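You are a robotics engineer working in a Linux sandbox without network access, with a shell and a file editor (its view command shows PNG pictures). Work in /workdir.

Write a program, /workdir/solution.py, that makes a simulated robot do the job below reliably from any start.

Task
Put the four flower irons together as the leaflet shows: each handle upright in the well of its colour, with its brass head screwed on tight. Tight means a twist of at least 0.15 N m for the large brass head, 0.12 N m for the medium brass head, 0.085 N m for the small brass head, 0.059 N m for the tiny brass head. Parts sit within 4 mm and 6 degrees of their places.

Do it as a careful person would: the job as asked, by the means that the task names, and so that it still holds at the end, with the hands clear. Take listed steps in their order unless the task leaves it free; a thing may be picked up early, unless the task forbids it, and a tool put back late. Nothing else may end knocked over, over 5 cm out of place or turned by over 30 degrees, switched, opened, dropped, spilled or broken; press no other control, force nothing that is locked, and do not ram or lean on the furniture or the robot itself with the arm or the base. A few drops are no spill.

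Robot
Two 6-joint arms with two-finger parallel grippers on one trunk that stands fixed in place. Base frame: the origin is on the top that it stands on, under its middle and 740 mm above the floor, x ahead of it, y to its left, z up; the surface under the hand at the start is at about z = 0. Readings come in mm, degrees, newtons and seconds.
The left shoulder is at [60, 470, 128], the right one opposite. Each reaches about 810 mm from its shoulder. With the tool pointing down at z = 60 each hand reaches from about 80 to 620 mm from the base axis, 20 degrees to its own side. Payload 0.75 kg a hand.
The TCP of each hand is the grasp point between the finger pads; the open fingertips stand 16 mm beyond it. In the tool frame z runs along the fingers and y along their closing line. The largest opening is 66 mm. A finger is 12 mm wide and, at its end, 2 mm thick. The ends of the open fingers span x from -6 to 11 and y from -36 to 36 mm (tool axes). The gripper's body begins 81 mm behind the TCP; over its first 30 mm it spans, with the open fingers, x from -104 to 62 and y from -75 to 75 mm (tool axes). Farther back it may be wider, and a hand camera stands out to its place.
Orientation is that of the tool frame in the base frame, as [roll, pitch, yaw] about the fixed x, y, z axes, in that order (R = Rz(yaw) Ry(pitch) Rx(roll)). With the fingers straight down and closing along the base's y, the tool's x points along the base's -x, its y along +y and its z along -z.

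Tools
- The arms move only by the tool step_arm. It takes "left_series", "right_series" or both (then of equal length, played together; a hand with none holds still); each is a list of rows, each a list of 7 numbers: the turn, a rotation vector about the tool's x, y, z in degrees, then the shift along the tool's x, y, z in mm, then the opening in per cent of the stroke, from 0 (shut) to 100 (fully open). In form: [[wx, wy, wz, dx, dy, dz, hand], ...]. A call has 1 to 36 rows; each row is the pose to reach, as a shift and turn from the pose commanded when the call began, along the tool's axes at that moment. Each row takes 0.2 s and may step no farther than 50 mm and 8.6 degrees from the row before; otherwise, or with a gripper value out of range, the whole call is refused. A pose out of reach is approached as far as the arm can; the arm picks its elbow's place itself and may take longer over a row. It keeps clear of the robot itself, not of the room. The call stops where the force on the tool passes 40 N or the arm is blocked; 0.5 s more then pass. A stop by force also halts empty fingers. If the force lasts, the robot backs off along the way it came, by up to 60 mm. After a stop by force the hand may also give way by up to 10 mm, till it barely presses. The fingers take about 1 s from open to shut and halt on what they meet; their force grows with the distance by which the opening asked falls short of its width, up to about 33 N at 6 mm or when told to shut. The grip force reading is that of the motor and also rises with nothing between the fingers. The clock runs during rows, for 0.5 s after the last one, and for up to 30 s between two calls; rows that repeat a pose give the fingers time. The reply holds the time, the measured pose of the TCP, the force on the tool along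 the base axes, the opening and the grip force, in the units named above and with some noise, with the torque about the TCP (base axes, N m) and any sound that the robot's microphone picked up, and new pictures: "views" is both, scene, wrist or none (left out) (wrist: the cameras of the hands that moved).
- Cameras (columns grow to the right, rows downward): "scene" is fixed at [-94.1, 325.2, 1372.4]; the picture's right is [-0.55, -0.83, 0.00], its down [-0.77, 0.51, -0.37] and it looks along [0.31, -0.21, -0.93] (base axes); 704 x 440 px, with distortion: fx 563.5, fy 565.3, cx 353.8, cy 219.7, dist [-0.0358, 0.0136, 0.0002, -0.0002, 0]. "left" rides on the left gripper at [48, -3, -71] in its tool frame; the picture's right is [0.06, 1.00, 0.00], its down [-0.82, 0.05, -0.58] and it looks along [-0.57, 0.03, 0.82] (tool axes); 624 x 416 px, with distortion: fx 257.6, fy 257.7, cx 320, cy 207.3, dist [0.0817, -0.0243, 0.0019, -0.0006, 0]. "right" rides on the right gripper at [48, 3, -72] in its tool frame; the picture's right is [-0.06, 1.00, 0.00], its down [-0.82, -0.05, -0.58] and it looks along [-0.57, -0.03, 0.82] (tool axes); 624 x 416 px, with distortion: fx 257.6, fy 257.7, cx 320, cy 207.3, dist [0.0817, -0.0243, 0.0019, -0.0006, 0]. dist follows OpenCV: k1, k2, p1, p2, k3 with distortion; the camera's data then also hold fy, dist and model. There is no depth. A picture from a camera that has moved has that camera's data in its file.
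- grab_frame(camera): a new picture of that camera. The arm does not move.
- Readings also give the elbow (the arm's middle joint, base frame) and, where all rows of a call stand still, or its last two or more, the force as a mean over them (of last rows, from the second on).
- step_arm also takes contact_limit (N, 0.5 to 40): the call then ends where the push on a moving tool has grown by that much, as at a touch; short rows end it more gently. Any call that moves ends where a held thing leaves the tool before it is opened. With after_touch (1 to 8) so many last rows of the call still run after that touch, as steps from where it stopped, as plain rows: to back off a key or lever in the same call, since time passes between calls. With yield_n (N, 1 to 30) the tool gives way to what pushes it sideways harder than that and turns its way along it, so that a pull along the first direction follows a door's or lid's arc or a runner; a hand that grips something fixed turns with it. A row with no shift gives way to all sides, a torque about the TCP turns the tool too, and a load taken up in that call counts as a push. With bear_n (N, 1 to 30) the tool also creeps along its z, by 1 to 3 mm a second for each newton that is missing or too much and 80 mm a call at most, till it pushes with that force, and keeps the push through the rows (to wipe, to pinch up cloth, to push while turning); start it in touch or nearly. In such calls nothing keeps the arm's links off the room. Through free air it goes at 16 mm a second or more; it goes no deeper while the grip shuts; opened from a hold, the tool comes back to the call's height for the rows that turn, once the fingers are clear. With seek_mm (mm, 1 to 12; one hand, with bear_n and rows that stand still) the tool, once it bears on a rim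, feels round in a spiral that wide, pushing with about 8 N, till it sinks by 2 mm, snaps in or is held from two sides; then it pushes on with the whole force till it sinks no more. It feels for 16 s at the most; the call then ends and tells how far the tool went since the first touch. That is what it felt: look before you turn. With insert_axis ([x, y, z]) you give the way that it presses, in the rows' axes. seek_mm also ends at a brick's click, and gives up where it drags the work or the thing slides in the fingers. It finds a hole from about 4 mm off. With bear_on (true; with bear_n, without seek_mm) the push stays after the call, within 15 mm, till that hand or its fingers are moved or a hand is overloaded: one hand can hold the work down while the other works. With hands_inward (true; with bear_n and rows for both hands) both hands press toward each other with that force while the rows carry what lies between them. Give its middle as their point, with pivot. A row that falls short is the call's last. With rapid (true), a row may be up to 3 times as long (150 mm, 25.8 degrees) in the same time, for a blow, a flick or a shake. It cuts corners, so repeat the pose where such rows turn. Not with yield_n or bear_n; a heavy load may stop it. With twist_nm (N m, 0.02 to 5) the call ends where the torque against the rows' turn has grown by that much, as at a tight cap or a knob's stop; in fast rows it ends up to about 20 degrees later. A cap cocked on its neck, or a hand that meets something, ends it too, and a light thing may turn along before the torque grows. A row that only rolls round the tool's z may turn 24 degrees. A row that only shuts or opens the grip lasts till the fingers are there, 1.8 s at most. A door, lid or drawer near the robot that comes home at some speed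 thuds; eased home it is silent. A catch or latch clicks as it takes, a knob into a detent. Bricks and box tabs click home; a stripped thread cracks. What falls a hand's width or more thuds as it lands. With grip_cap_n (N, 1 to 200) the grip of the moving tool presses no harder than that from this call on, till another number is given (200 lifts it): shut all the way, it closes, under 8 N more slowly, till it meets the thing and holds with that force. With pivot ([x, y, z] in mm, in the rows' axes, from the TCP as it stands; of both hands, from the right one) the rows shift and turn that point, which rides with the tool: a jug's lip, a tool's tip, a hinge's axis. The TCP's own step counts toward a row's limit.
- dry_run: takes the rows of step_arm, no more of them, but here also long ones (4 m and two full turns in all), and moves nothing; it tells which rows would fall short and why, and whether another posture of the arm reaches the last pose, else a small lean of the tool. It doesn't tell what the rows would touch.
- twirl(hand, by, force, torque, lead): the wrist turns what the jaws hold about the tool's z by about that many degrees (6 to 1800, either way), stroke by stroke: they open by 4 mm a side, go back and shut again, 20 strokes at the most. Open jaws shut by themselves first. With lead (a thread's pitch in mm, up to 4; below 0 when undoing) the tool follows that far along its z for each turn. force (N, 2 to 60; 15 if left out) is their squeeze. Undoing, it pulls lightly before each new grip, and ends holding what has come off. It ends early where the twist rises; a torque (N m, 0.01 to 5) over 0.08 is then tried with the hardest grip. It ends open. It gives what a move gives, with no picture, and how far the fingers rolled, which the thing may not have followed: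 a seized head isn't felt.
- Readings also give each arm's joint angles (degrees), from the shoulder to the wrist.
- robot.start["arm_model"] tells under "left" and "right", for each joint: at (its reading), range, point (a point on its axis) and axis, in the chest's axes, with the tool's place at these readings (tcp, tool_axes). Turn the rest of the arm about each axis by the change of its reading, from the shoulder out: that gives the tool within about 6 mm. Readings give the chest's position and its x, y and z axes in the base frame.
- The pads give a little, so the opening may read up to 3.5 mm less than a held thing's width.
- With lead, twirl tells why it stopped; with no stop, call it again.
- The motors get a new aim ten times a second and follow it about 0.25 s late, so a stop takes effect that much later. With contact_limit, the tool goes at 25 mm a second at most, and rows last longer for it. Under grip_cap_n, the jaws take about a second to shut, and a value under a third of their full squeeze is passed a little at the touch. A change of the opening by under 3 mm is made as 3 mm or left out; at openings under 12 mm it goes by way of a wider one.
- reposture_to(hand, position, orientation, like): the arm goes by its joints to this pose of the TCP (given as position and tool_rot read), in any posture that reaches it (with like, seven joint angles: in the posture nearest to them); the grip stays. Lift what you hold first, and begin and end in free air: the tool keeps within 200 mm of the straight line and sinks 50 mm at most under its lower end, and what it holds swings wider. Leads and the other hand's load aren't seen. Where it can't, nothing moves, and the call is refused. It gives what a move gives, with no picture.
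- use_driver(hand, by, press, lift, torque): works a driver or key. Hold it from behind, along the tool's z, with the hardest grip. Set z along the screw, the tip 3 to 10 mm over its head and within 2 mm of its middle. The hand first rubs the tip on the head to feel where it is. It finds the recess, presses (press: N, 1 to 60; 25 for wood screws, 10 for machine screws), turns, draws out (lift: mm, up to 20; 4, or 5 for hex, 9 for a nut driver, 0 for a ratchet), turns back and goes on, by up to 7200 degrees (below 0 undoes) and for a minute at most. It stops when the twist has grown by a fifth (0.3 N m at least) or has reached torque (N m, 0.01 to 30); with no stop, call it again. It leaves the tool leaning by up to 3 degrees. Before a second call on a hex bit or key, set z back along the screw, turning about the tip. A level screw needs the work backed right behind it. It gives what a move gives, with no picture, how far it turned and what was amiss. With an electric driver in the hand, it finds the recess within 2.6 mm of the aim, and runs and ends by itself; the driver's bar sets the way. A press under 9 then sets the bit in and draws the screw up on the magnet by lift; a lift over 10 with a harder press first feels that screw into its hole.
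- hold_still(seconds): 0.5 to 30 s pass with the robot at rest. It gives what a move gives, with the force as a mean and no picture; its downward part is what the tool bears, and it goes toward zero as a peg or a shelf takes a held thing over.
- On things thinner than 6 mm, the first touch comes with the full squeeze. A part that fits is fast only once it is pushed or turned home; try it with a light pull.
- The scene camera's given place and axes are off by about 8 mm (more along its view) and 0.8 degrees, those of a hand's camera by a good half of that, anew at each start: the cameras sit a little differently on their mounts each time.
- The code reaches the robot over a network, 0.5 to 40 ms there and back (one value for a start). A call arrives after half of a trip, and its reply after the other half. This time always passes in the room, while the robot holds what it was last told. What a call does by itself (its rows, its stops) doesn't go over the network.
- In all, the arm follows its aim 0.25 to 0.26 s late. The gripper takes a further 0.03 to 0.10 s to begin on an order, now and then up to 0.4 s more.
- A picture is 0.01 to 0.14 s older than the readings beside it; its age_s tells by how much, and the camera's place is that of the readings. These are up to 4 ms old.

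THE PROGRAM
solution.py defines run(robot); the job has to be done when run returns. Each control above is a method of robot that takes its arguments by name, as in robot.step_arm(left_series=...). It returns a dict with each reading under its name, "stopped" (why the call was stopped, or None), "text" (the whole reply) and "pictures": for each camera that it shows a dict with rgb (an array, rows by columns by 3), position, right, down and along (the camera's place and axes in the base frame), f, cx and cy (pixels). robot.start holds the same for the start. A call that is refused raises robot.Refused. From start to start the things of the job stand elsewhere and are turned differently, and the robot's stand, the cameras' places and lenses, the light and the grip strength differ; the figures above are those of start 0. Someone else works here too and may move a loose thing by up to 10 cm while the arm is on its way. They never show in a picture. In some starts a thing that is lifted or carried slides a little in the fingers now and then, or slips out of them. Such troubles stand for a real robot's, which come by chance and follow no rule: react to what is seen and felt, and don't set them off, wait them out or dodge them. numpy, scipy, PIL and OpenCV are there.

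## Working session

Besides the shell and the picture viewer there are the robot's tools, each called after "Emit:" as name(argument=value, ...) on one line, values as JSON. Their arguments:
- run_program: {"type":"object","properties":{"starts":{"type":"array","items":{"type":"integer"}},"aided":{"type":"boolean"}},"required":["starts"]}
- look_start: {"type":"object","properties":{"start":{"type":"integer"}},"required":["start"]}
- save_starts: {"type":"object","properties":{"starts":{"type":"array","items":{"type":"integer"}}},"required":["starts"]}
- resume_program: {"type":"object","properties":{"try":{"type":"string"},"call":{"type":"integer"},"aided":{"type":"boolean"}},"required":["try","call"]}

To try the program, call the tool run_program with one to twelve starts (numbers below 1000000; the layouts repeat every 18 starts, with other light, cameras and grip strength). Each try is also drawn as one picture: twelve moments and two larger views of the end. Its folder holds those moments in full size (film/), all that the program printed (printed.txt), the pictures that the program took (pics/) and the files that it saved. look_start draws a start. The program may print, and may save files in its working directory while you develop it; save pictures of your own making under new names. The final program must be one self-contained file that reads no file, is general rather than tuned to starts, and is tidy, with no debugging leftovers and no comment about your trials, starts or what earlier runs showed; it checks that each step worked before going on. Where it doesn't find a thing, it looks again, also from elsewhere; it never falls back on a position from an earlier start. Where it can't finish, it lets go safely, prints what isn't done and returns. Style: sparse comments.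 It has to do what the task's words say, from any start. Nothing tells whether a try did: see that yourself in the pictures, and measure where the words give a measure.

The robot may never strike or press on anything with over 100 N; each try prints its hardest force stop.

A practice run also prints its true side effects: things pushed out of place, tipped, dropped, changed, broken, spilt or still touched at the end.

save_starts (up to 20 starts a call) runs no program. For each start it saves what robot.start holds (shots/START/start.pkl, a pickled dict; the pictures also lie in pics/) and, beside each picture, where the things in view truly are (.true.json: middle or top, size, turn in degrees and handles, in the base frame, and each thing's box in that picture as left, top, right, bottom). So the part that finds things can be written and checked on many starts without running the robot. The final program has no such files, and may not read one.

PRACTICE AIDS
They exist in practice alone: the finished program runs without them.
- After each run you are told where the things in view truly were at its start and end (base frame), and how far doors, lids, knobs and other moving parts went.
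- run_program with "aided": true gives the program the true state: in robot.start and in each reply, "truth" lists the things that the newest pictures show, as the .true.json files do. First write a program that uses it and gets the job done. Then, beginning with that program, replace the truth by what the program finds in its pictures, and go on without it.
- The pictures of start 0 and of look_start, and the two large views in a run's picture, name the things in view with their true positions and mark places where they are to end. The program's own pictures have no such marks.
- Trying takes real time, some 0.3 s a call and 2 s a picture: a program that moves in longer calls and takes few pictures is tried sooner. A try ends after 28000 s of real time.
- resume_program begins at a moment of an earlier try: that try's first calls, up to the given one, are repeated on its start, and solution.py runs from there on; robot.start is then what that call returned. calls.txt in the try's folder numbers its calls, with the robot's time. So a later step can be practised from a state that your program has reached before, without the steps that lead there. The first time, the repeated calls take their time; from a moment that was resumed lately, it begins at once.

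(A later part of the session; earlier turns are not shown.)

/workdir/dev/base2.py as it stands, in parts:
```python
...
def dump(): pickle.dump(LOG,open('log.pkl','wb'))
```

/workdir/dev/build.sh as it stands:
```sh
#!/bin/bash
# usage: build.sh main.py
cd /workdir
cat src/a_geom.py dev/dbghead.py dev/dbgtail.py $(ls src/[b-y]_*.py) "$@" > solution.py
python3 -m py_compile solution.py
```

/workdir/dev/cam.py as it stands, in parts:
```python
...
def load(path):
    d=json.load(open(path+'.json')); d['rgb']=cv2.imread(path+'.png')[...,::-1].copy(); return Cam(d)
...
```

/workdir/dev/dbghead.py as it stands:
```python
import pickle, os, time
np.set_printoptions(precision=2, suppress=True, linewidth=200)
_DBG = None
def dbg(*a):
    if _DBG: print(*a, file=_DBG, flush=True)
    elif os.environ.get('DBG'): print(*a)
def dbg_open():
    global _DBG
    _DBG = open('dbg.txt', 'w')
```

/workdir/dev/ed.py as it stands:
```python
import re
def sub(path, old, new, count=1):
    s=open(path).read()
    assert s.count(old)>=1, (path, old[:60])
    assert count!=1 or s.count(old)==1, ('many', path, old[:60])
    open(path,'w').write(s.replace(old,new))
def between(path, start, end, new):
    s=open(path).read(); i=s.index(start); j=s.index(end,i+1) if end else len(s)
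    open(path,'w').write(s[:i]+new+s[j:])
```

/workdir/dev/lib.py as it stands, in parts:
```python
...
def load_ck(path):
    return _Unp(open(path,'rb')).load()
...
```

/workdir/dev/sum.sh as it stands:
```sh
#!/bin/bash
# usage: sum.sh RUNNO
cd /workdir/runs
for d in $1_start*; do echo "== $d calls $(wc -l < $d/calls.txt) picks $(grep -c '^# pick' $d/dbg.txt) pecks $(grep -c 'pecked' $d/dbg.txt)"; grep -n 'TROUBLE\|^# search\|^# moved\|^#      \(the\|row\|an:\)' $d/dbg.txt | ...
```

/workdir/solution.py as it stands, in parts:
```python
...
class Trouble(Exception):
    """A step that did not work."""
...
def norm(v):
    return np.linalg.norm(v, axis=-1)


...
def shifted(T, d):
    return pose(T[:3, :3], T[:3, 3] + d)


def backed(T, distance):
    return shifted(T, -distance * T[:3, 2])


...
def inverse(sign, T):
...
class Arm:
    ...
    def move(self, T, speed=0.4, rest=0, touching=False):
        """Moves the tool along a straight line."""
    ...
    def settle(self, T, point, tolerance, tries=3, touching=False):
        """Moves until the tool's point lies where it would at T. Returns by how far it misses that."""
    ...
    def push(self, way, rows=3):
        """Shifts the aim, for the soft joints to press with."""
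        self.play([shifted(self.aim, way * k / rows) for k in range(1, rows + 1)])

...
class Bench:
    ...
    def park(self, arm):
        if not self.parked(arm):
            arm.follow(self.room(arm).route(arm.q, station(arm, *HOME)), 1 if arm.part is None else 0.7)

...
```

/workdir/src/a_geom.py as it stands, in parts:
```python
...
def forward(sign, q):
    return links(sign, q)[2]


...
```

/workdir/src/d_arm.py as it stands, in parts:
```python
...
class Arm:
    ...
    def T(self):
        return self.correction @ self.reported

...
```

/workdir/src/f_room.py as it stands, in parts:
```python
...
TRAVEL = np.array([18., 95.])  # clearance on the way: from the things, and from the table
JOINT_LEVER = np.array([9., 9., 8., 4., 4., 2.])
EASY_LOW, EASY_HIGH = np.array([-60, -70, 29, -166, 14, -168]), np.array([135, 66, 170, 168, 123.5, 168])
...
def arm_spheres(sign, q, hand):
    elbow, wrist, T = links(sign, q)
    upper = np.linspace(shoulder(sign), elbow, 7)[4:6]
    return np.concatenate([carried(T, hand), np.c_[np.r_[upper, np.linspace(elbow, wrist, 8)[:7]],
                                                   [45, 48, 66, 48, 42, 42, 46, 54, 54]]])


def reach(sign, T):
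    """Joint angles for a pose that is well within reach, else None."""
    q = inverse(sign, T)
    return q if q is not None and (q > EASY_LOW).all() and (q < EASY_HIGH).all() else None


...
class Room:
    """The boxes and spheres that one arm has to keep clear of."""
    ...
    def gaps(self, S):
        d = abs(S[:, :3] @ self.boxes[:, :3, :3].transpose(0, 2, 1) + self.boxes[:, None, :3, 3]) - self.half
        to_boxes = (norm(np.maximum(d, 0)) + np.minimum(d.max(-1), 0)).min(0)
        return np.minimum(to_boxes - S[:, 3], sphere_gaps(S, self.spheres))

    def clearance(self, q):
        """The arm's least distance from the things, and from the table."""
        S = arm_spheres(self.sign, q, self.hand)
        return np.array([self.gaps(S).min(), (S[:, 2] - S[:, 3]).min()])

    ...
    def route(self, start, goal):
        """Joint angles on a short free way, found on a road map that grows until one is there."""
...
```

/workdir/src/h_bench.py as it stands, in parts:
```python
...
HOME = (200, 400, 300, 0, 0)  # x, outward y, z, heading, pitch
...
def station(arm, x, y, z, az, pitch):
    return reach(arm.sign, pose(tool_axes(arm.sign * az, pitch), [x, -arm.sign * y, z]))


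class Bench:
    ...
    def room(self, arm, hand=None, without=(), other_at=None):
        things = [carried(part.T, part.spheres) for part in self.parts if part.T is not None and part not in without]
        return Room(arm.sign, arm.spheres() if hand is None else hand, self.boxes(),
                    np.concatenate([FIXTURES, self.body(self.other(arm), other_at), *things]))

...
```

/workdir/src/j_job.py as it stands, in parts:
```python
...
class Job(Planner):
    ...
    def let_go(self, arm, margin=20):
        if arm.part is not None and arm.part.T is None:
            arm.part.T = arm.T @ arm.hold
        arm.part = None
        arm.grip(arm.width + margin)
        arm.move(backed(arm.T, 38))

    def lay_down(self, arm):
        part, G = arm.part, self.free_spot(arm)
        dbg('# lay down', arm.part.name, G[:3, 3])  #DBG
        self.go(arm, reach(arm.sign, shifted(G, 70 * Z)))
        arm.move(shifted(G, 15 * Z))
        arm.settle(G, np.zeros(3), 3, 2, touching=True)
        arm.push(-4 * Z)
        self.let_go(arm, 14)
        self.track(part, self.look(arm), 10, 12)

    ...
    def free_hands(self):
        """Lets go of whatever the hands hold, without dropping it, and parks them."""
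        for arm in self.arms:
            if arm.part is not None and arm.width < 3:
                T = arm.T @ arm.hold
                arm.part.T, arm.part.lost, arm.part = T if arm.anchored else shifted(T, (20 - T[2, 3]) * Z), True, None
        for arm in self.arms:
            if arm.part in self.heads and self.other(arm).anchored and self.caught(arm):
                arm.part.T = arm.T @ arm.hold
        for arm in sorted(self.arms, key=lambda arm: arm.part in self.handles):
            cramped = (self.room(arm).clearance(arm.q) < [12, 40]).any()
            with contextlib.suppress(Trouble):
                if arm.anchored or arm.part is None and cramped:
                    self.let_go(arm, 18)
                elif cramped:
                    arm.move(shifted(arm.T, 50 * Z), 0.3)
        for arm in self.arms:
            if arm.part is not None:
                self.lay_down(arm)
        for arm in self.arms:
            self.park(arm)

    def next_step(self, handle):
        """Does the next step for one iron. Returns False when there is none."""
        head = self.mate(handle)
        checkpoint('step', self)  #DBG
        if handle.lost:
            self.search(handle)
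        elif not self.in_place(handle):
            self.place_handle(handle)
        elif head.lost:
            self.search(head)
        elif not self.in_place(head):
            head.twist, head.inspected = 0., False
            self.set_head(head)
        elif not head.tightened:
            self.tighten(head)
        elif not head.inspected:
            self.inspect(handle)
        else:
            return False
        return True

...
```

```bash
cd /workdir; export OMP_NUM_THREADS=1; cat > /tmp/t3.py <<'E'
exec(open('/workdir/dev/lib.py').read())
job,n,truth=load_ck('/workdir/runs/029_start21/ck_step_1102.pkl')
for p in job.parts: print(p.name,None if p.T is None else p.T[:3,3],p.lost)
L=job.arms[0]
with open('/workdir/runs/029_start21/rec.pkl','rb') as f:
    while True:
        n,name,kw,r=pickle.load(f)
        if n in(1088,1089,1090,1091,1092,1093,1094,1095) and name=='step_arm': L.latest.update(r); print(n,list(kw),L.q,L.T[:3,3])
        if n==1096: break
print(r['text'][:900])
q0=L.q.copy(); room=job.room(L); print('clear',room.clearance(q0))
path=room.route(q0,station(L,*HOME))
for q in path[::3]: print(q.round(),forward(-1,q)[:3,3].round(),room.clearance(q).round())
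print(np.array(kw['left_series']).round())
L.latest.update(r); print(L.q,room.clearance(L.q))
E
python3 /tmp/t3.py
```

```text
red handle [284.69  72.45   7.89] False
green handle [284.3    1.81   9.63] False
blue handle [285.82 -60.46   9.08] False
yellow handle [ 287.8  -125.13    8.99] False
large head [285.18  72.48 212.41] False
medium head [284.92   6.73 206.39] False
small head [287.85 -60.7  204.19] False
tiny head [ 149.67 -274.64    8.47] False
1088 ['right_series'] [ 89.6   43.7   72.66 -85.12  64.83 112.61] [ 244.02 -117.39  119.82]
1089 ['right_series'] [ 89.7   43.6   72.66 -85.12  64.93 112.61] [ 244.05 -117.28  119.96]
1090 ['right_series'] [ 89.7   43.6   72.66 -85.12  64.93 112.61] [ 243.94 -117.28  120.15]
1091 ['right_series', 'grip_cap_n'] [ 89.7   43.6   72.66 -84.92  64.93 112.61] [ 243.96 -116.99  119.66]
1092 ['left_series', 'grip_cap_n'] [ 89.7   43.6   72.66 -84.92  65.03 112.61] [ 243.87 -116.59  119.86]
1093 ['left_series'] [ 93.6   39.4   76.76 -84.12  68.13 114.51] [ 208.65 -104.44  139.78]
1094 ['right_series', 'grip_cap_n'] [ 93.6   39.4   76.86 -84.02  68.23 114.51] [ 208.63 -104.06  139.76]
1095 ['right_series'] [ 93.6   39.4   76.86 -84.02  68.23 114.51] [ 208.53 -103.96  139.86]
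t: 1544.9
left_position: [274.2, -21.3, 183.3]
left_tool_rot: [175.4, 63.2, 168.8]
left_wrist_force: [-1.0, -4.1, -1.4]
left_ft_torque: [-0.02, 0.14, -0.17]
left_width: 62.5
left_grasp_force: 1.0
left_joint angles: [85.6, 27.0, 0.0, 81.5, -66.9, 72.7, 100.1]
left_elbow: [75.0, 281.0, 367.9]
right_position: [142.3, -299.3, 51.5]
right_tool_rot: [-178.2, 9.4, -158.5]
right_wrist_force: [0.1, 2.1, -1.1]
right_ft_torque: [0.03, -0.04, 0.01]
right_width: 40.3
right_grasp_force: 0.0
right_joint angles: [73.3, -24.5, 0.0, 150.7, -11.1, 49.9, 58.7]
right_elbow: [39.9, -537.0, 426.0]
left joints allow a turn about the tool's z of: [270.0, -70.0]
chest position: [0.1, 0.1, 128.0]
chest axes: [[1.0, 0.0001, 0.0], [-0.0001, 1.0, 0.0], [0.0, 0.0, 1.0]]
stops so far: 2, the hardest at 50 N
stopped in row 6 (left hand): the force on the tool passed its limit at 45 N (the readings are from after the sto
clear [-14.24  89.45]
[ 92.  38.  78. -82.  69. 113.] [225. -92. 147.] [ 1. 99.]
[ 88.  33.  80. -76.  72. 107.] [268. -52. 170.] [ 15. 128.]
[ 83.  27.  82. -71.  75. 101.] [303.  -8. 190.] [ -2. 155.]
[ 78.  22.  84. -65.  77.  95.] [329.  39. 208.] [-11. 180.]
[ 74.  17.  86. -59.  80.  89.] [348.  87. 223.] [ -6. 203.]
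[ 69.  12.  88. -53.  83.  83.] [358. 134. 236.] [ 15. 214.]
[ 65.   7.  90. -48.  86.  77.] [361. 179. 247.] [ 33. 223.]
[ 60.   2.  92. -42.  88.  71.] [357. 222. 257.] [ 65. 231.]
[ 56.  -3.  94. -36.  91.  65.] [347. 261. 265.] [ 70. 239.]
[ 51.  -9.  97. -31.  94.  59.] [332. 295. 272.] [ 70. 246.]
[ 46. -14.  99. -25.  96.  53.] [313. 325. 279.] [ 70. 253.]
[ 42. -19. 101. -19.  99.  47.] [290. 351. 285.] [ 70. 260.]
[ 37. -24. 103. -13. 102.  41.] [265. 371. 290.] [ 70. 267.]
[ 33. -29. 105.  -8. 105.  35.] [238. 387. 295.] [ 71. 275.]
[ 28. -34. 107.  -2. 107.  29.] [210. 397. 299.] [ 71. 271.]
[[  -5.    2.    0.  -19.   29.   15.   94.]
 [ -10.    4.    0.  -39.   60.   26.   94.]
 [ -15.    6.    0.  -58.   92.   35.   94.]
 [ -19.    9.    0.  -75.  126.   40.   94.]
 [ -24.   12.   -0.  -91.  161.   42.   94.]
 [ -28.   16.   -1. -105.  196.   41.   94.]
 [ -31.   20.   -1. -117.  232.   36.   94.]
 [ -35.   25.   -2. -127.  268.   27.   94.]
 [ -37.   31.   -3. -136.  303.   14.   94.]
 [ -39.   37.   -4. -143.  336.   -4.   94.]
 [ -40.   43.   -5. -147.  367.  -26.   94.]
 [ -39.   49.   -7. -150.  394.  -52.   94.]
 [ -37.   56.   -9. -150.  417.  -83.   94.]
 [ -34.   62.  -11. -149.  435. -116.   94.]
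 [ -29.   67.  -12. -147.  446. -152.   94.]
 [ -22.   71.  -14. -143.  451. -187.   94.]
 [ -15.   74.  -15. -138.  450. -221.   94.]]
[ 86.    27.2   81.36 -68.32  72.03  98.21] [ -3.05 154.69]
```

```bash
cd /workdir; export OMP_NUM_THREADS=1; python3 - <<'E'
import sys; sys.path.insert(0,'dev')
from ed import *
between('src/f_room.py','    def clearance(self, q):',None,'''    def margins(self, q):
        """The distance of each piece of the arm from the things, and from the table."""
        S = arm_spheres(self.sign, q, self.hand)
        return np.c_[self.gaps(S), S[:, 2] - S[:, 3]]

    def clearance(self, q):
        return self.margins(q).min(0)

    def route(self, start, goal):
        """Joint angles on a short free way; only near its ends may it be as tight as they are."""
        ends = [(forward(self.sign, q), self.margins(q) - 2) for q in (start, goal)]
        ends = [(T, np.maximum(M.min(0), np.minimum(M, 3))) for T, M in ends]
        exits = [reach(self.sign, shifted(backed(T, back), up * Z)) for T, _ in ends
                 for up, back in ((0, 40), (50, 0), (50, 50), (0, 100), (120, 0), (200, 30))]

        def spare(q):
            point = forward(self.sign, q)[:3, 3]
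            needs = [least + widening * max(norm(point - T[:3, 3]) - 40, 0) for T, least in ends]
            return (self.margins(q) - np.minimum(np.minimum(*needs), TRAVEL)).min()

        for widening in (0.25, 0.05):
            way = road([start, goal] + [q for q in exits if q is not None and spare(q) > 0], spare)
            if way is not None:
                return np.concatenate([np.linspace(a, b, int(abs(a - b).max() / 2) + 2)[1:] for a, b in zip(way, way[1:])])
        raise Trouble('there is no free way')


def passable(a, b, spare):
    length, t = abs(b - a) @ JOINT_LEVER + 1e-6, 0
    while t < 1 and (room := spare(a + t * (b - a))) >= 0:
        t += (room + 8) / length
    return t >= 1


def road(nodes, spare):
    """A way from the first node to the second on a road map that grows until there is one, or None."""
    known, rng = {}, np.random.default_rng(0)
    for _ in range(10):
        Q = np.array(nodes)
        while True:
            cost = norm((Q[:, None] - Q) * JOINT_LEVER) + 30
            cost[:2, 2:] *= 1 + cost[:2, 2:] / 3000
            for (i, j), free in known.items():
                cost[i, j] *= free
            before = dijkstra(np.triu(cost, 1), directed=False, indices=1, return_predecessors=True)[1]
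            if before[0] < 0:
                break
            way = [0]
            while way[-1] != 1:
                way.append(before[way[-1]])
            for i, j in map(sorted, zip(way, way[1:])):
                if (i, j) not in known:
                    known[i, j] = passable(Q[i], Q[j], spare)
                if not known[i, j]:
                    break
            else:
                return Q[way]
        tried = Q[0] + rng.random((40, 1)) * (Q[1] - Q[0]) + rng.normal(size=(40, 6)) * [20, 18, 18, 35, 25, 50]
        nodes += [q for q in np.clip(tried, EASY_LOW, EASY_HIGH) if spare(q) > 5][:8]
''')
sub('src/j_job.py','''        arm.settle(G, np.zeros(3), 3, 2, touching=True)
        arm.push(-4 * Z)
''','''        arm.settle(G, np.zeros(3), 3, 2, touching=True)
''')
between('src/j_job.py','''        for arm in sorted(self.arms, key=lambda arm: arm.part in self.handles):''','    def next_step(','''        for arm in sorted(self.arms, key=lambda arm: arm.part in self.handles):
            with contextlib.suppress(Trouble):
                self.get_clear(arm)
        for arm in sorted(self.arms, key=lambda arm: arm.part is not None):
            with contextlib.suppress(Trouble):
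                if arm.part is None:
                    self.park(arm)
            if arm.part is not None:
                self.lay_down(arm)
        for arm in self.arms:
            self.park(arm)

    def get_clear(self, arm):
        """Lets go of a standing part, and draws the hand out of a tight place."""
        room, away = self.room(arm), backed(arm.T, 38) if arm.part is None else shifted(arm.T, 50 * Z)
        now, q = room.clearance(arm.q), inverse(arm.sign, away)
        better = (now < [12, 40]).any() and q is not None and room.clearance(q)[0] > min(now[0] - 1, 5)
        if arm.anchored or better and arm.part is None:
            self.let_go(arm, 18)
        elif better:
            arm.move(away, 0.3)

''')
E
cat > /tmp/t4.py <<'E'
# re-plans all routes of a recorded run with the new router
import sys, os, pickle, time, numpy as np
run=os.path.abspath(sys.argv[1]); N={'__name__':'lib'}; exec(open('/workdir/dev/lib.py').read(),N)
os.makedirs('/tmp/rp%d'%os.getpid(),exist_ok=True); os.chdir('/tmp/rp%d'%os.getpid())
G={'__name__':'sol'}; exec(compile(open(run+'/solution.py').read(),'sol','exec'),G)
f=open(run+'/rec.pkl','rb')
class End(BaseException): pass
class R:
    Refused=Exception
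    def __init__(s): s.start=pickle.load(f)[3]; s.n=0; s.truth={}
    def __getattr__(s,name):
        def g(**kw):
            try: n,nm,k,r=pickle.load(f)
            except EOFError: raise End
            s.n=n; return r
        return g
robot=R(); G['wrap']=lambda r:r; G['checkpoint']=lambda *a:None; G['_ROBOT']=robot; G['print']=lambda *a,**k:None
old=G['Room'].route; out=[]
def route(self,a,b):
    p=old(self,a,b); out.append((robot.n,dict(self.__dict__),a,b,p)); return p
G['Room'].route=route
try: G['run'](robot)
except End: pass
pickle.dump(out,open(run+'/routes.pkl','wb'))
E
(python3 /tmp/t4.py runs/029_start21 &  python3 /tmp/t4.py runs/029_start20;python3 /tmp/t4.py runs/029_start24; wait); cat > /tmp/t5.py <<'E'
exec(open('/workdir/dev/lib.py').read())
tot=np.zeros(4)
for run in('20','21','24'):
  for n,d,a,b,p in pickle.load(open('/workdir/runs/029_start%s/routes.pkl'%run,'rb')):
    r=Room.__new__(Room); r.__dict__.update(d); t=time.time()
    try: q=r.route(a,b)
    except Trouble: print(run,n,'NO WAY',r.clearance(a),r.clearance(b)); continue
    t=time.time()-t
    def mid(P):
        ends=[forward(r.sign,x)[:3,3] for x in(a,b)]
        return min([r.clearance(x)[0] for x in P if min(norm(forward(r.sign,x)[:3,3]-e) for e in ends)>90],default=99)
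    tot+=[1,len(p),len(q),t]
    if len(q)>len(p)+25 or t>1.5 or mid(q)<11 or mid(p)<5: print(run,n,'ends',r.clearance(a).round(),r.clearance(b).round(),'len',len(p),len(q),'mid %.0f %.0f'%(mid(p),mid(q)),'%.1fs'%t)
print(tot)
E
python3 /tmp/t5.py
```

```text
20 240 NO WAY [1.62 1.33] [ 71.45 268.16]
21 242 NO WAY [-3.4  11.48] [ 71.45 268.16]
24 294 NO WAY [-3.18 11.61] [ 71.45 268.16]
[  273.   14779.   14726.      25.04]
```

```bash
cd /workdir; export OMP_NUM_THREADS=1; python3 - <<'E'
import sys; sys.path.insert(0,'dev')
from ed import *
sub('/tmp/t4.py',"            s.n=n; return r","""            if nm!=name: print('diverged',n); raise End
            for t in r.get('truth') or []: s.truth[t['name']]=t
            s.n=n; return r""")
E
cat > /tmp/t6.py <<'E'
exec(open('/workdir/dev/lib.py').read())
for run,k in(('20',240),('21',242)):
  for n,d,a,b,p in pickle.load(open('/workdir/runs/029_start%s/routes.pkl'%run,'rb')):
    r=Room.__new__(Room); r.__dict__.update(d)
    if n==k and r.clearance(a)[1]<15:
        T=forward(r.sign,a); print(run,a,T[:3,3],T[:3,2])
        for up,back in ((0, 40), (50, 0), (50, 50), (0, 100), (120, 0), (200, 30)):
            q=reach(r.sign, shifted(backed(T, back), up * Z)); print(up,back,None if q is None else [r.clearance(x).round().tolist() for x in np.linspace(a,q,6)])
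E
python3 /tmp/t6.py; (python3 /tmp/t4.py runs/029_start21 &  python3 /tmp/t4.py runs/029_start20;python3 /tmp/t4.py runs/029_start24; wait); python3 /tmp/t5.py
```

```text
20 [  18.03   11.43  118.97   12.18   51.36 -103.02] [ 375.81 -332.5    18.5 ] [-0.07  0.15 -0.99]
0 40 [[2.0, 1.0], [0.0, 9.0], [-0.0, 17.0], [4.0, 25.0], [10.0, 33.0], [17.0, 41.0]]
50 0 [[2.0, 1.0], [-1.0, 11.0], [0.0, 21.0], [7.0, 31.0], [16.0, 41.0], [26.0, 51.0]]
50 50 [[2.0, 1.0], [-1.0, 21.0], [14.0, 40.0], [34.0, 60.0], [54.0, 80.0], [70.0, 101.0]]
0 100 [[2.0, 1.0], [-1.0, 20.0], [15.0, 40.0], [34.0, 60.0], [54.0, 80.0], [70.0, 100.0]]
120 0 [[2.0, 1.0], [0.0, 24.0], [21.0, 48.0], [45.0, 72.0], [69.0, 97.0], [70.0, 121.0]]
200 30 [[2.0, 1.0], [16.0, 44.0], [61.0, 89.0], [70.0, 136.0], [70.0, 183.0], [70.0, 231.0]]
21 [ 17.5   15.   112.56   9.58  66.53  28.11] [362.03 342.78  27.41] [-0.27 -0.07 -0.96]
0 40 [[-3.0, 11.0], [-4.0, 19.0], [-3.0, 27.0], [2.0, 34.0], [9.0, 42.0], [17.0, 50.0]]
50 0 [[-3.0, 11.0], [-4.0, 21.0], [1.0, 31.0], [9.0, 41.0], [18.0, 51.0], [27.0, 61.0]]
50 50 [[-3.0, 11.0], [-1.0, 30.0], [16.0, 49.0], [35.0, 69.0], [54.0, 89.0], [71.0, 109.0]]
0 100 [[-3.0, 11.0], [-1.0, 30.0], [15.0, 48.0], [33.0, 68.0], [53.0, 87.0], [71.0, 107.0]]
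120 0 [[-3.0, 11.0], [2.0, 35.0], [24.0, 58.0], [47.0, 82.0], [71.0, 107.0], [71.0, 131.0]]
200 30 [[-3.0, 11.0], [19.0, 54.0], [63.0, 99.0], [71.0, 145.0], [71.0, 193.0], [71.0, 240.0]]
20 961 ends [16. 68.] [ 36. 260.] len 57 108 mid 18 24 0.3s
21 1095 ends [-14.  89.] [ 71. 268.] len 44 54 mid -11 13 0.1s
24 814 ends [ 9. 73.] [ 37. 268.] len 66 124 mid 31 31 0.3s
[  405.   21378.   21472.      27.93]
```

```bash
cd /workdir; export OMP_NUM_THREADS=1; python3 - <<'E'
import sys; sys.path.insert(0,'dev')
from ed import *
between('src/f_room.py','    def route(self, start, goal):','def passable(','''    def route(self, start, goal):
        """Joint angles on a short free way; only near its ends may it be as tight as they are."""
        poses = [forward(self.sign, q) for q in (start, goal)]
        exits = [reach(self.sign, shifted(backed(T, back), up * Z)) for T in poses
                 for up, back in ((0, 40), (50, 0), (50, 50), (0, 100), (120, 0), (200, 30))]

        def spare(q):
            point = forward(self.sign, q)[:3, 3]
            needs = [least + widening * max(norm(point - T[:3, 3]) - 40, 0) for T, least in zip(poses, tightest)]
            return (self.margins(q) - np.minimum(np.minimum(*needs), TRAVEL)).min()

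        for slack, widening in ((2, 0.25), (6, 0.1)):
            tightest = [np.maximum(M.min(0), np.minimum(M, 5)) - slack for M in map(self.margins, (start, goal))]
            way = road([start, goal] + [q for q in exits if q is not None and spare(q) > 0], spare)
            if way is not None:
                return np.concatenate([np.linspace(a, b, int(abs(a - b).max() / 2) + 2)[1:] for a, b in zip(way, way[1:])])
        raise Trouble('there is no free way')


''')
E
python3 /tmp/t5.py; cat src/z_run.py; dev/build.sh src/z_run.py
```

```text
20 961 ends [16. 68.] [ 36. 260.] len 57 108 mid 18 24 0.3s
21 1095 ends [-14.  89.] [ 71. 268.] len 44 54 mid -11 13 0.1s
24 814 ends [ 9. 73.] [ 37. 268.] len 66 124 mid 31 31 0.3s
[  405.   21378.   21472.      28.68]


def run(robot):
    robot = wrap(robot)  #DBG
    Job(robot).work()
```

Emit:
run_program(starts=[27,28,29,30,31,32], aided=true)

```text
start 27: the program ran to its end; ended at 1085 s after 767 calls; force stops 0; side effects: none; picture: runs/030_start27/film.png
truly, at the start (base frame, mm): red iron handle middle [331.0, 378.0, 22.0], turned -83.0 degrees; green iron handle middle [315.0, 497.0, 22.0], turned -83.0 degrees; blue iron handle middle [338.0, 318.0, 22.0], turned -83.0 degrees; yellow iron handle middle [323.0, 437.0, 22.0], turned -83.0 degrees; large brass head middle [369.0, 113.0, 13.0], turned -152.0 degrees; medium brass head middle [444.0, -293.0, 10.0], turned -81.0 degrees; small brass head middle [105.0, -332.0, 8.0], turned -121.0 degrees; tiny brass head middle [300.0, -277.0, 45.0], turned -90.0 degrees; leaflet middle [499.0, 36.0, 133.0], turned -85.0 degrees; drilled block middle [300.0, -247.0, 21.0], turned -90.0 degrees; handle rest middle [327.0, 407.0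, 7.0], turned -83.0 degrees
truly, at the end (base frame, mm): red iron handle middle [283.0, 170.0, 76.0], turned -66.0 degrees; green iron handle middle [286.0, 106.0, 77.0], turned -75.0 degrees; blue iron handle middle [283.0, 37.0, 76.0], turned -79.0 degrees; yellow iron handle middle [283.0, -29.0, 76.0], turned -92.0 degrees; large brass head middle [283.0, 170.0, 182.0], turned -14.0 degrees; medium brass head middle [293.0, 113.0, 177.0], turned -76.0 degrees; small brass head middle [283.0, 37.0, 174.0], turned -57.0 degrees; tiny brass head middle [283.0, -29.0, 171.0], turned -107.0 degrees; handle rest middle [327.0, 408.0, 7.0], turned -83.0 degrees; drilled block middle [300.0, -247.0, 21.0], turned -90.0 degrees
The large head is on the red handle, tightened with 0.20 N m.
The medium head is on the green handle, tightened with 0.22 N m.
The small head is on the blue handle, tightened with 0.16 N m.
The tiny head is on the yellow handle, tightened with 0.10 N m.

start 28: the program ran to its end; ended at 976 s after 716 calls; force stops 0; side effects: none; picture: runs/030_start28/film.png
truly, at the start (base frame, mm): red iron handle middle [338.0, 350.0, 22.0], turned -60.0 degrees; green iron handle middle [278.0, 455.0, 22.0], turned -60.0 degrees; blue iron handle middle [367.0, 298.0, 22.0], turned -60.0 degrees; yellow iron handle middle [308.0, 403.0, 22.0], turned -60.0 degrees; large brass head middle [447.0, -467.0, 13.0], turned 176.0 degrees; medium brass head middle [465.0, -367.0, 10.0], turned 43.0 degrees; small brass head middle [271.0, -375.0, 8.0], turned 55.0 degrees; tiny brass head middle [358.0, -325.0, 45.0], turned -90.0 degrees; leaflet middle [539.0, -45.0, 133.0], turned -85.0 degrees; drilled block middle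 [358.0, -295.0, 21.0], turned -90.0 degrees; handle rest middle [323.0, 377.0, 7.0], turned -60.0 degrees
truly, at the end (base frame, mm): red iron handle middle [332.0, 119.0, 76.0], turned -52.0 degrees; green iron handle middle [333.0, 53.0, 76.0], turned -69.0 degrees; blue iron handle middle [333.0, -13.0, 76.0], turned -66.0 degrees; yellow iron handle middle [334.0, -79.0, 76.0], turned -76.0 degrees; large brass head middle [332.0, 118.0, 182.0], turned -42.0 degrees; medium brass head middle [333.0, 53.0, 177.0], turned -67.0 degrees; small brass head middle [333.0, -13.0, 174.0], turned -59.0 degrees; tiny brass head middle [334.0, -77.0, 171.0], turned -112.0 degrees; handle rest middle [322.0, 378.0, 7.0], turned -60.0 degrees; drilled block middle [358.0, -295.0, 21.0], turned -90.0 degrees
The large head is on the red handle, tightened with 0.23 N m.
The medium head is on the green handle, tightened with 0.25 N m.
The small head is on the blue handle, tightened with 0.16 N m.
The tiny head is on the yellow handle, tightened with 0.10 N m.

start 29: the program ran to its end; ended at 957 s after 671 calls; force stops 0; side effects: none; picture: runs/030_start29/film.png
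truly, at the start (base frame, mm): red iron handle middle [304.0, 322.0, 22.0], turned -103.0 degrees; green iron handle middle [331.0, 439.0, 22.0], turned -103.0 degrees; blue iron handle middle [291.0, 263.0, 22.0], turned -103.0 degrees; yellow iron handle middle [317.0, 380.0, 22.0], turned -103.0 degrees; large brass head middle [482.0, -260.0, 13.0], turned 82.0 degrees; medium brass head middle [331.0, -137.0, 10.0], turned 169.0 degrees; small brass head middle [182.0, -335.0, 8.0], turned -42.0 degrees; tiny brass head middle [358.0, -325.0, 45.0], turned -90.0 degrees; drilled block middle [358.0, -295.0, 21.0], turned -90.0 degrees; handle rest middle [311.0, 351.0, 7.0], turned -103.0 degrees; leaflet middle [625.0, 85.0, 133.0], turned -92.0 degrees
truly, at the end (base frame, mm): red iron handle middle [333.0, 119.0, 76.0], turned 150.0 degrees; green iron handle middle [333.0, 53.0, 76.0], turned -71.0 degrees; blue iron handle middle [334.0, -13.0, 76.0], turned -66.0 degrees; yellow iron handle middle [333.0, -80.0, 76.0], turned -78.0 degrees; large brass head middle [334.0, 118.0, 182.0], turned -49.0 degrees; medium brass head middle [334.0, 54.0, 177.0], turned -41.0 degrees; small brass head middle [334.0, -13.0, 174.0], turned -55.0 degrees; tiny brass head middle [333.0, -80.0, 171.0], turned -112.0 degrees; handle rest middle [311.0, 351.0, 7.0], turned -103.0 degrees; drilled block middle [358.0, -295.0, 21.0], turned -90.0 degrees
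The large head is on the red handle, tightened with 0.24 N m.
The medium head is on the green handle, tightened with 0.20 N m.
The small head is on the blue handle, tightened with 0.14 N m.
The tiny head is on the yellow handle, tightened with 0.09 N m.

start 30: the program ran to its end; ended at 970 s after 671 calls; force stops 0; side effects: none; picture: runs/030_start30/film.png
truly, at the start (base frame, mm): red iron handle middle [336.0, 343.0, 22.0], turned -58.0 degrees; green iron handle middle [273.0, 445.0, 22.0], turned -58.0 degrees; blue iron handle middle [368.0, 292.0, 22.0], turned -58.0 degrees; yellow iron handle middle [305.0, 394.0, 22.0], turned -58.0 degrees; large brass head middle [157.0, -141.0, 13.0], turned -30.0 degrees; medium brass head middle [312.0, -305.0, 10.0], turned 164.0 degrees; small brass head middle [429.0, 41.0, 8.0], turned -141.0 degrees; tiny brass head middle [426.0, -238.0, 45.0], turned -89.0 degrees; handle rest middle [320.0, 369.0, 7.0], turned -58.0 degrees; drilled block middle [426.0, -208.0, 21.0], turned -89.0 degrees; leaflet middle [610.0, 7.0, 133.0], turned -89.0 degrees
truly, at the end (base frame, mm): red iron handle middle [334.0, 120.0, 76.0], turned 156.0 degrees; green iron handle middle [332.0, 53.0, 76.0], turned -83.0 degrees; blue iron handle middle [334.0, -13.0, 76.0], turned -65.0 degrees; yellow iron handle middle [334.0, -79.0, 76.0], turned -83.0 degrees; large brass head middle [334.0, 119.0, 182.0], turned -56.0 degrees; medium brass head middle [332.0, 52.0, 177.0], turned -67.0 degrees; small brass head middle [334.0, -14.0, 174.0], turned -167.0 degrees; tiny brass head middle [334.0, -79.0, 171.0], turned -116.0 degrees; handle rest middle [319.0, 370.0, 7.0], turned -58.0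 degrees; drilled block middle [426.0, -208.0, 21.0], turned -89.0 degrees
Trouble: the red handle has slipped out of the fingers
The large head is on the red handle, tightened with 0.25 N m.
The medium head is on the green handle, tightened with 0.20 N m.
The small head is on the blue handle, tightened with 0.19 N m.
The tiny head is on the yellow handle, tightened with 0.13 N m.

start 31: the program ran to its end; ended at 903 s after 658 calls; force stops 0; side effects: none; picture: runs/030_start31/film.png
truly, at the start (base frame, mm): red iron handle middle [281.0, 286.0, 22.0], turned -95.0 degrees; green iron handle middle [291.0, 405.0, 22.0], turned -95.0 degrees; blue iron handle middle [276.0, 226.0, 22.0], turned -95.0 degrees; yellow iron handle middle [286.0, 345.0, 22.0], turned -95.0 degrees; large brass head middle [264.0, -103.0, 13.0], turned -95.0 degrees; medium brass head middle [264.0, -433.0, 10.0], turned 111.0 degrees; small brass head middle [203.0, -200.0, 8.0], turned 57.0 degrees; tiny brass head middle [446.0, -397.0, 45.0], turned -68.0 degrees; handle rest middle [284.0, 315.0, 7.0], turned -95.0 degrees; leaflet middle [587.0, -4.0, 133.0], turned -101.0 degrees; drilled block middle [435.0, -369.0, 21.0], turned -68.0 degrees
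truly, at the end (base frame, mm): red iron handle middle [334.0, 69.0, 76.0], turned 135.0 degrees; green iron handle middle [332.0, 4.0, 76.0], turned -75.0 degrees; blue iron handle middle [333.0, -63.0, 76.0], turned -96.0 degrees; yellow iron handle middle [333.0, -129.0, 76.0], turned -89.0 degrees; large brass head middle [334.0, 69.0, 182.0], turned 107.0 degrees; medium brass head middle [332.0, 4.0, 177.0], turned -78.0 degrees; small brass head middle [333.0, -62.0, 174.0], turned -82.0 degrees; tiny brass head middle [333.0, -129.0, 171.0], turned 13.0 degrees; handle rest middle [284.0, 315.0, 7.0], turned -95.0 degrees; drilled block middle [434.0, -369.0, 21.0], turned -68.0 degrees
The large head is on the red handle, tightened with 0.22 N m.
The medium head is on the green handle, tightened with 0.16 N m.
The small head is on the blue handle, tightened with 0.17 N m.
The tiny head is on the yellow handle, tightened with 0.12 N m.

start 32: the program ran to its end; ended at 1046 s after 733 calls; force stops 0; side effects: none; picture: runs/030_start32/film.png
truly, at the start (base frame, mm): red iron handle middle [295.0, 310.0, 22.0], turned -56.0 degrees; green iron handle middle [227.0, 409.0, 22.0], turned -56.0 degrees; blue iron handle middle [328.0, 261.0, 22.0], turned -56.0 degrees; yellow iron handle middle [261.0, 360.0, 22.0], turned -56.0 degrees; large brass head middle [340.0, -58.0, 13.0], turned 94.0 degrees; medium brass head middle [235.0, -175.0, 10.0], turned 81.0 degrees; small brass head middle [464.0, -451.0, 8.0], turned -121.0 degrees; leaflet middle [548.0, 66.0, 133.0], turned -90.0 degrees; handle rest middle [278.0, 335.0, 7.0], turned -56.0 degrees; drilled block middle [215.0, -378.0, 21.0], turned -57.0 degrees
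truly, at the end (base frame, mm): red iron handle middle [284.0, 69.0, 76.0], turned -166.0 degrees; green iron handle middle [284.0, 4.0, 76.0], turned -97.0 degrees; blue iron handle middle [284.0, -64.0, 76.0], turned -72.0 degrees; yellow iron handle middle [283.0, -130.0, 76.0], turned -87.0 degrees; large brass head middle [284.0, 69.0, 182.0], turned -22.0 degrees; medium brass head middle [284.0, 4.0, 177.0], turned -66.0 degrees; small brass head middle [284.0, -64.0, 174.0], turned -61.0 degrees; tiny brass head middle [283.0, -130.0, 171.0], turned -89.0 degrees; drilled block middle [215.0, -378.0, 21.0], turned -58.0 degrees; handle rest middle [276.0, 336.0, 7.0], turned -56.0 degrees; cream rose middle [162.0, 805.0, 71.0], turned 180.0 degrees
Trouble: the red handle has slipped out of the fingers
The large head is on the red handle, tightened with 0.26 N m.
The medium head is on the green handle, tightened with 0.21 N m.
The small head is on the blue handle, tightened with 0.18 N m.
The tiny head is on the yellow handle, tightened with 0.13 N m.
```

```bash
cd /workdir; dev/sum.sh 030; grep -n '^# \(lean\|steady\|confirm\|tighten\|pick\)\|stroke' runs/030_start27/dbg.txt | cut -c1-250
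```

```text
== 030_start27 calls 767 picks 9 pecks 7
== 030_start28 calls 716 picks 8 pecks 6
== 030_start29 calls 671 picks 9 pecks 5
== 030_start30 calls 671 picks 9 pecks 4
162:# TROUBLE the red handle has slipped out of the fingers 
165:# search red handle [280.21 313.08  20.  ]
== 030_start31 calls 658 picks 8 pecks 4
== 030_start32 calls 733 picks 10 pecks 4
158:# TROUBLE the red handle has slipped out of the fingers 
161:# search red handle [236.02 274.21  20.  ]
146:# pick red handle left cost 1.2 axis [-0.97 -0.   -0.26] tool z [-0.24 -0.03 -0.97] 42.8
193:# confirm red handle (array([ 0.93,  1.99, -1.59]), np.float64(0.34025746990517364))
195:# pick large head left cost 5.8 axis [-0.78 -0.55  0.31] tool z [ 0.18  0.21 -0.96] 60.0
223:# pick large head right cost 1.1 axis [-0.98  0.    0.17] tool z [-0.1   0.05 -0.99] 60.0
240:# steady red handle left cost 1.103293363927501 tool z [ 0.95  0.17 -0.26]
297:# confirm large head (array([-1.35,  3.52, -1.38]), np.float64(4.279941111878093))
299:# tighten large head left cost 0.8582205862428343 tool z [-0.  0. -1.]
300:# steady red handle right cost 1.4924436892461619 tool z [ 0.74  0.62 -0.26]
336:#    stroke idle 0.068 twist 0.000 w 37.4 [284.02 168.25 221.32] 
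363:#    stroke idle 0.072 twist 0.000 w 37.4 [286.84 167.73 218.96] 
388:#    stroke idle 0.070 twist 0.000 w 37.4 [286.35 168.15 222.14] 
414:#    stroke idle 0.068 twist 0.196 w 37.4 [286.23 169.23 220.82] TRUE head [285.0, 169.0, 182.0] -14.0 1 handle [284.0, 170.0, 76.0] -65.0 1
424:# lean red handle [-1.51  0.71 -0.  ]
427:# pick green handle left cost 1.1 axis [-0.97 -0.   -0.26] tool z [-0.25 -0.03 -0.97] 42.8
479:# confirm green handle (array([ 1.34,  2.83, -2.08]), np.float64(0.46885650992848504))
481:# pick medium head right cost 1.2 axis [-0.98 -0.    0.17] tool z [ 0.01 -0.08 -1.  ] 50.0
498:# steady green handle left cost 1.873575932527734 tool z [ 0.99  0.   -0.12]
665:# confirm medium head (array([11.54,  9.22, -1.  ]), np.float64(3.953964808096985))
667:# tighten medium head left cost 1.5848198777612579 tool z [-0.  0. -1.]
668:# steady green handle right cost 1.6240310136246325 tool z [ 0.74  0.62 -0.26]
707:#    stroke idle 0.048 twist 0.000 w 27.0 [294.12 108.26 217.19] 
736:#    stroke idle 0.049 twist 0.000 w 27.0 [297.05 106.98 215.29] 
761:#    stroke idle 0.062 twist 0.000 w 27.0 [295.83 108.36 217.52] 
787:#    stroke idle 0.065 twist 0.222 w 27.0 [294.82 108.27 215.88] TRUE head [293.0, 109.0, 177.0] -75.0 4 handle [286.0, 105.0, 76.0] -74.0 4
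797:# lean green handle [11.07  7.16 -0.  ]
798:# steady green handle left cost 1.4678249025555035 tool z [ 0.8   0.46 -0.37]
821:# lean green handle [11.01  7.35 -0.  ]
822:# steady green handle left cost 1.4678249025555035 tool z [ 0.8   0.46 -0.37]
844:# lean green handle [10.96 11.72 -0.  ]
847:# pick blue handle left cost 1.4 axis [-0.97 -0.   -0.26] tool z [-0.24 -0.16 -0.96] 42.8
893:# confirm blue handle (array([ 0.75, -2.23, -0.92]), np.float64(1.26514026191557))
895:# pick small head right cost 3.5 axis [-0.91  0.    0.42] tool z [-0.08 -0.39 -0.92] 35.0
913:# steady blue handle left cost 1.467006119427614 tool z [ 0.84  0.48 -0.26]
987:# confirm small head (array([-2.19,  4.11, -4.84]), np.float64(1.3644264262509547))
989:# tighten small head left cost 1.2798700772126463 tool z [-0.  0. -1.]
990:# steady blue handle right cost 1.969145202657564 tool z [ 0.86  0.5  -0.12]
1026:#    stroke idle 0.057 twist 0.000 w 20.5 [284.15  40.61 214.65] 
1055:#    stroke idle 0.074 twist 0.000 w 20.5 [285.66  36.12 213.08] 
1082:#    stroke idle 0.069 twist 0.000 w 20.5 [283.14  41.22 213.93] 
1108:#    stroke idle 0.062 twist 0.158 w 20.5 [284.14  39.94 215.44] TRUE head [283.0, 39.0, 174.0] -57.0 1 handle [283.0, 38.0, 76.0] -79.0 1
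1117:# lean blue handle [ 0.97  0.26 -0.  ]
1120:# pick yellow handle left cost 0.4 axis [-0.99  0.   -0.12] tool z [-0.12 -0.01 -0.99] 42.8
1167:# confirm yellow handle (array([ 1.87,  1.92, -2.84]), np.float64(0.5284476140592883))
1169:# pick tiny head right cost 1.2 axis [-0.91  0.    0.42] tool z [-0.7   0.58 -0.42] 38.0
1186:# steady yellow handle left cost 1.76474605440987 tool z [ 0.91  0.16 -0.37]
1291:# confirm tiny head (array([-0.43,  4.46, -3.38]), np.float64(0.9485177512140002))
1293:# tighten tiny head right cost 1.2353999692349529 tool z [-0. -0. -1.]
1294:# steady yellow handle left cost 2.541397510249356 tool z [ 0.91  0.33 -0.26]
1330:#    stroke idle 0.061 twist 0.000 w 14.2 [280.04 -25.75 212.42] 
1363:#    stroke idle 0.064 twist 0.000 w 12.2 [282.17 -22.9  208.12] 
1392:#    stroke idle 0.064 twist 0.000 w 12.5 [281.31 -26.82 210.95] 
1422:#    stroke idle 0.064 twist 0.103 w 12.0 [281.39 -22.41 208.56] TRUE head [283.0, -24.0, 178.0] -111.0 2 handle [283.0, -27.0, 83.0] -96.0 2
1431:# lean yellow handle [-0.13  0.36 -0.  ]
1438:# lean red handle [-1.79  0.6  -0.  ]
1445:# lean green handle [11.36 12.05 -0.  ]
1446:# steady green handle left cost 1.6946802031761548 tool z [ 0.97  0.   -0.26]
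1466:# lean green handle [11.52 11.94 -0.  ]
1467:# steady green handle left cost 1.6946802031761548 tool z [ 0.97  0.   -0.26]
1489:# lean green handle [11.28 11.71 -0.  ]
1495:# lean blue handle [-0.3   0.41 -0.  ]
```

```bash
cd /workdir; sed -n '498,665p' runs/030_start27/dbg.txt | grep '^#\|left' | cut -c1-200; echo; sed -n '788,846p' runs/030_start27/dbg.txt | cut -c1-200
```

```text
# steady green handle left cost 1.873575932527734 tool z [ 0.99  0.   -0.12]
   left 3 rows at [194.55 398.72 301.19] lag [-0.83  0.02 -1.04] F [-0.6 -0.7  0. ] w 47.9 0.0 t 430.3  {'grip_cap_n': 200}
   left 23 rows at [240.14 101.41 112.05] lag [ 0.29 -2.14  2.99] F [-0.9 -1.1  2.2] w 47.9 0.1 t 435.6  
   [call 254 picture {'camera': 'left'}]
   left 5 rows at [277.57 103.34 110.33] lag [ 0.21 -1.12 -5.28] F [-0.6 -4.6 -2.9] w 47.9 0.2 t 437.3  
   left 3 rows at [277.66 102.94 110.54] lag [ 0.31 -1.52 -5.08] F [-0.8 -3.9  0.8] w 26.0 32.6 t 438.8  {'grip_cap_n': 200}
# hover cost 1.4 tool z [-0.17  0.97 -0.18]
   [call 262 picture {'camera': 'left'}]
#   gauge [-0.09 -1.97 12.88] bore [285.07 108.1  137.61] clues 6 res 1.3 tilt 3.4 TRUE [ 0.49 -0.48  9.33] tilts 3 1
#      pecked [2.68 8.01 0.77]
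#      rise 4.4 F [ 0.3 -0.2 -5.4]
#      rise 12.0 F [ 0.9 -1.2 -4.3]
   [call 277 picture {'camera': 'left'}]
#   gauge [ -0.21 -10.13  14.81] bore [285.08 108.41 136.27] clues 6 res 0.8 tilt 6.8 TRUE [ 0.32 -8.16  9.56] tilts 7 1
   [call 280 picture {'camera': 'left'}]
#   gauge [ 2.91  6.38 16.62] bore [283.49 108.35 135.34] clues 6 res 0.5 tilt 5.1 TRUE [0.92 7.88 9.42] tilts 5 1
   [call 284 picture {'camera': 'left'}]
#   gauge [-3.26  0.22  9.08] bore [285.29 107.8  136.36] clues 6 res 0.6 tilt 0.7 TRUE [-3.23  2.46  3.25] tilts 2 1
#      pecked [5.46 8.48 4.17]
#      rise 18.9 F [ 2.1  2.6 -3.7]
#      rise 18.9 F [ 2.1  2.6 -3.7]
   [call 298 picture {'camera': 'left'}]
#   gauge [-0.14 -4.11 13.2 ] bore [286.1  107.64 136.63] clues 6 res 0.2 tilt 2.7 TRUE [ 0.47 -2.02  7.3 ] tilts 3 1
#      pecked [ 5.93  6.48 -1.77]
#      rise -0.4 F [-0.7 -1.3 -7. ]
#      rise -0.3 F [ 1.6 -1.2 -9.4]
   left 3 rows at [280.65 105.33 114.02] lag [ 3.31  0.88 -1.58] F [ 1.4 -1.4 -0.7] w 46.0 0.0 t 494.9  {'grip_cap_n': 200}
   left 3 rows at [243.81 105.67 119.19] lag [ 3.67 -0.83 -4.88] F [ 0.5 -3.2 -4.2] w 46.0 0.1 t 496.0  
# confirm medium head (array([11.54,  9.22, -1.  ]), np.float64(3.953964808096985))

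   left 3 rows at [294.63 108.16 215.89] lag [1.71 0.79 0.07] F [-1.   1.3 -1.4] w 42.0 0.1 t 587.7  {'grip_cap_n': 200}
   left 3 rows at [294.   108.82 252.39] lag [ 1.01  2.13 -1.5 ] F [-2.8  4.9 -3.1] w 42.0 0.1 t 588.8  
   right 3 rows at [286.07 102.19 111.04] lag [-3.34  0.87  0.21] F [-0.4 -2.1  0.9] w 46.4 0.0 t 590.1  {'grip_cap_n': 200}
   right 3 rows at [260.43  80.66 121.84] lag [ 2.69  2.07 -6.95] F [ 0.9  5.5 -2.9] w 46.4 0.0 t 591.2  
=== checkpoint step call 396
   left 17 rows at [273.08 102.83 280.42] lag [ 3.11 -2.89 -5.61] F [ 3.1 -6.4  3.3] w 42.0 0.2 t 595.3  
   [call 398 picture {'camera': 'left'}]
      refit medium head 10 shift [10.33  6.87 -0.08] axis [ 1.12 -0.89  0.02] 35 0.58
      refit medium head 26 shift [11.07  7.16 -0.44] axis [ 0.6  -1.15  0.01] 58 0.94
# lean green handle [11.07  7.16 -0.  ]
# steady green handle left cost 1.4678249025555035 tool z [ 0.8   0.46 -0.37]
   left 3 rows at [272.39 103.63 280.51] lag [ 2.41 -2.09 -5.51] F [-1.3  3.6 -2.4] w 47.9 0.1 t 598.6  {'grip_cap_n': 200}
   right 22 rows at [ 197.28 -404.53  301.  ] lag [ 1.09 -2.53  1.61] F [2.3 2.4 2.6] w 46.4 0.0 t 603.6  
   left 13 rows at [250.21  83.69 125.15] lag [-0.32 -1.95 -7.41] F [ 0.  -7.3 -1.1] w 47.9 0.0 t 606.8  
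   [call 402 picture {'camera': 'left'}]
      refit green handle 10 shift [3.03 3.14 1.  ] axis [ 1.47  0.42 -0.02] 56 1.0
   left 5 rows at [284.72 105.08 121.31] lag [-1.26 -2.31 -6.73] F [ 0.1 -5.2 -2. ] w 47.9 0.1 t 608.4  
     settle [1.77 1.87 7.84]
   left 2 rows at [284.23 104.81 115.43] lag [ 2.62  2.78 -0.03] F [-0.1  5.4  0.8] w 47.9 0.0 t 609.3  
     settle [1.28 1.6  1.96]
   left 3 rows at [284.02 103.93 115.15] lag [ 2.42  1.88 -0.33] F [-0.3  2.7  0.3] w 26.0 32.9 t 610.9  {'grip_cap_n': 200}
   left 1 rows at [283.27 102.42 115.12] lag [7.12 4.35 2.44] F [0.4 6.7 2.6] w 26.0 32.8 t 611.6  
     settle [3.97 2.57 2.69]
   left 1 rows at [282.95 102.22 115.13] lag [6.72 4.59 2.76] F [0.7 5.4 3.6] w 26.0 32.9 t 612.5  
     settle [3.66 2.37 2.71]
   left 1 rows at [282.96 102.02 115.13] lag [6.7  4.56 2.63] F [0.2 3.9 2.5] w 26.0 33.5 t 613.2  
     settle [3.67 2.17 2.71]
   left 3 rows at [282.98 101.92 115.13] lag [6.7  4.46 2.63] F [0.3 2.  1. ] w 46.0 0.1 t 615.4  {'grip_cap_n': 200}
   left 3 rows at [252.73  84.12 129.62] lag [3.56 1.62 0.31] F [-0.4  6.3  0.5] w 46.0 0.1 t 616.5  
   left 14 rows at [269.88 103.95 279.49] lag [-1.65 -2.3  -8.52] F [-1.   0.4 -1.7] w 46.0 0.0 t 620.1  
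   [call 412 picture {'camera': 'left'}]
      refit medium head 10 shift [ 9.43  6.63 -0.02] axis [ 0.58 -0.91  0.01] 34 0.55
      refit medium head 26 shift [11.01  7.35 -0.37] axis [-0.57 -1.61  0.03] 63 0.95
# lean green handle [11.01  7.35 -0.  ]
# steady green handle left cost 1.4678249025555035 tool z [ 0.8   0.46 -0.37]
   left 3 rows at [270.37 104.23 279.89] lag [-1.15 -2.   -8.12] F [ 0.3 -0.2 -2. ] w 49.0 0.1 t 622.0  {'grip_cap_n': 200}
   left 13 rows at [252.18  83.65 125.36] lag [ 0.14 -1.26 -6.81] F [ 0.8 -7.  -2.3] w 49.0 0.1 t 625.1  
   [call 415 picture {'camera': 'left'}]
      refit green handle 10 shift [3.02 2.93 1.22] axis [ 1.45  0.56 -0.02] 56 1.0
   left 5 rows at [285.13 104.28 121.41] lag [-0.41 -2.33 -6.07] F [ 0.8 -5.7 -2. ] w 49.0 0.1 t 626.8  
     settle [2.2  1.22 7.72]
   left 2 rows at [284.12 104.74 114.72] lag [3.53 0.53 1.28] F [0.5 1.3 1.2] w 49.0 0.0 t 627.7  
     settle [1.18 1.68 1.03]
   left 3 rows at [284.33 104.45 114.91] lag [3.73 0.23 1.48] F [0.5 0.6 1.6] w 26.0 32.9 t 629.2  {'grip_cap_n': 200}
   left 1 rows at [283.36 103.33 115.02] lag [7.72 4.82 2.28] F [0.1 7.5 2. ] w 26.0 33.0 t 629.9  
     settle [4.06 3.47 2.59]
   left 1 rows at [283.26 103.23 115.02] lag [7.66 4.57 2.18] F [0.6 7.1 0.9] w 26.0 32.9 t 630.6  
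     settle [3.96 3.37 2.59]
   left 1 rows at [283.16 103.13 115.02] lag [7.59 4.32 2.07] F [0.4 6.5 1.9] w 26.0 32.7 t 631.4  
     settle [3.86 3.27 2.59]
   left 3 rows at [283.15 103.02 115.13] lag [7.59 4.22 2.17] F [-0.6  0.9 -0.3] w 46.0 0.0 t 633.5  {'grip_cap_n': 200}
   left 3 rows at [252.41  86.03 129.13] lag [ 3.53  1.97 -0.3 ] F [-0.3  6.3  0.3] w 46.0 0.0 t 634.6  
   left 14 rows at [270.18 102.54 280.29] lag [-1.07 -3.91 -8.49] F [-0.4 -1.6 -2.1] w 46.0 0.0 t 638.2  
   [call 425 picture {'camera': 'left'}]
      refit medium head 10 shift [-2.07 -1.97 -0.02] axis [0.57 3.17 0.09] 11 0.19
      refit medium head 26 shift [10.96 11.72 -0.43] axis [-0.49 -2.81  0.07] 63 0.95
# lean green handle [10.96 11.72 -0.  ]
=== checkpoint step call 425
=== checkpoint step call 425
```

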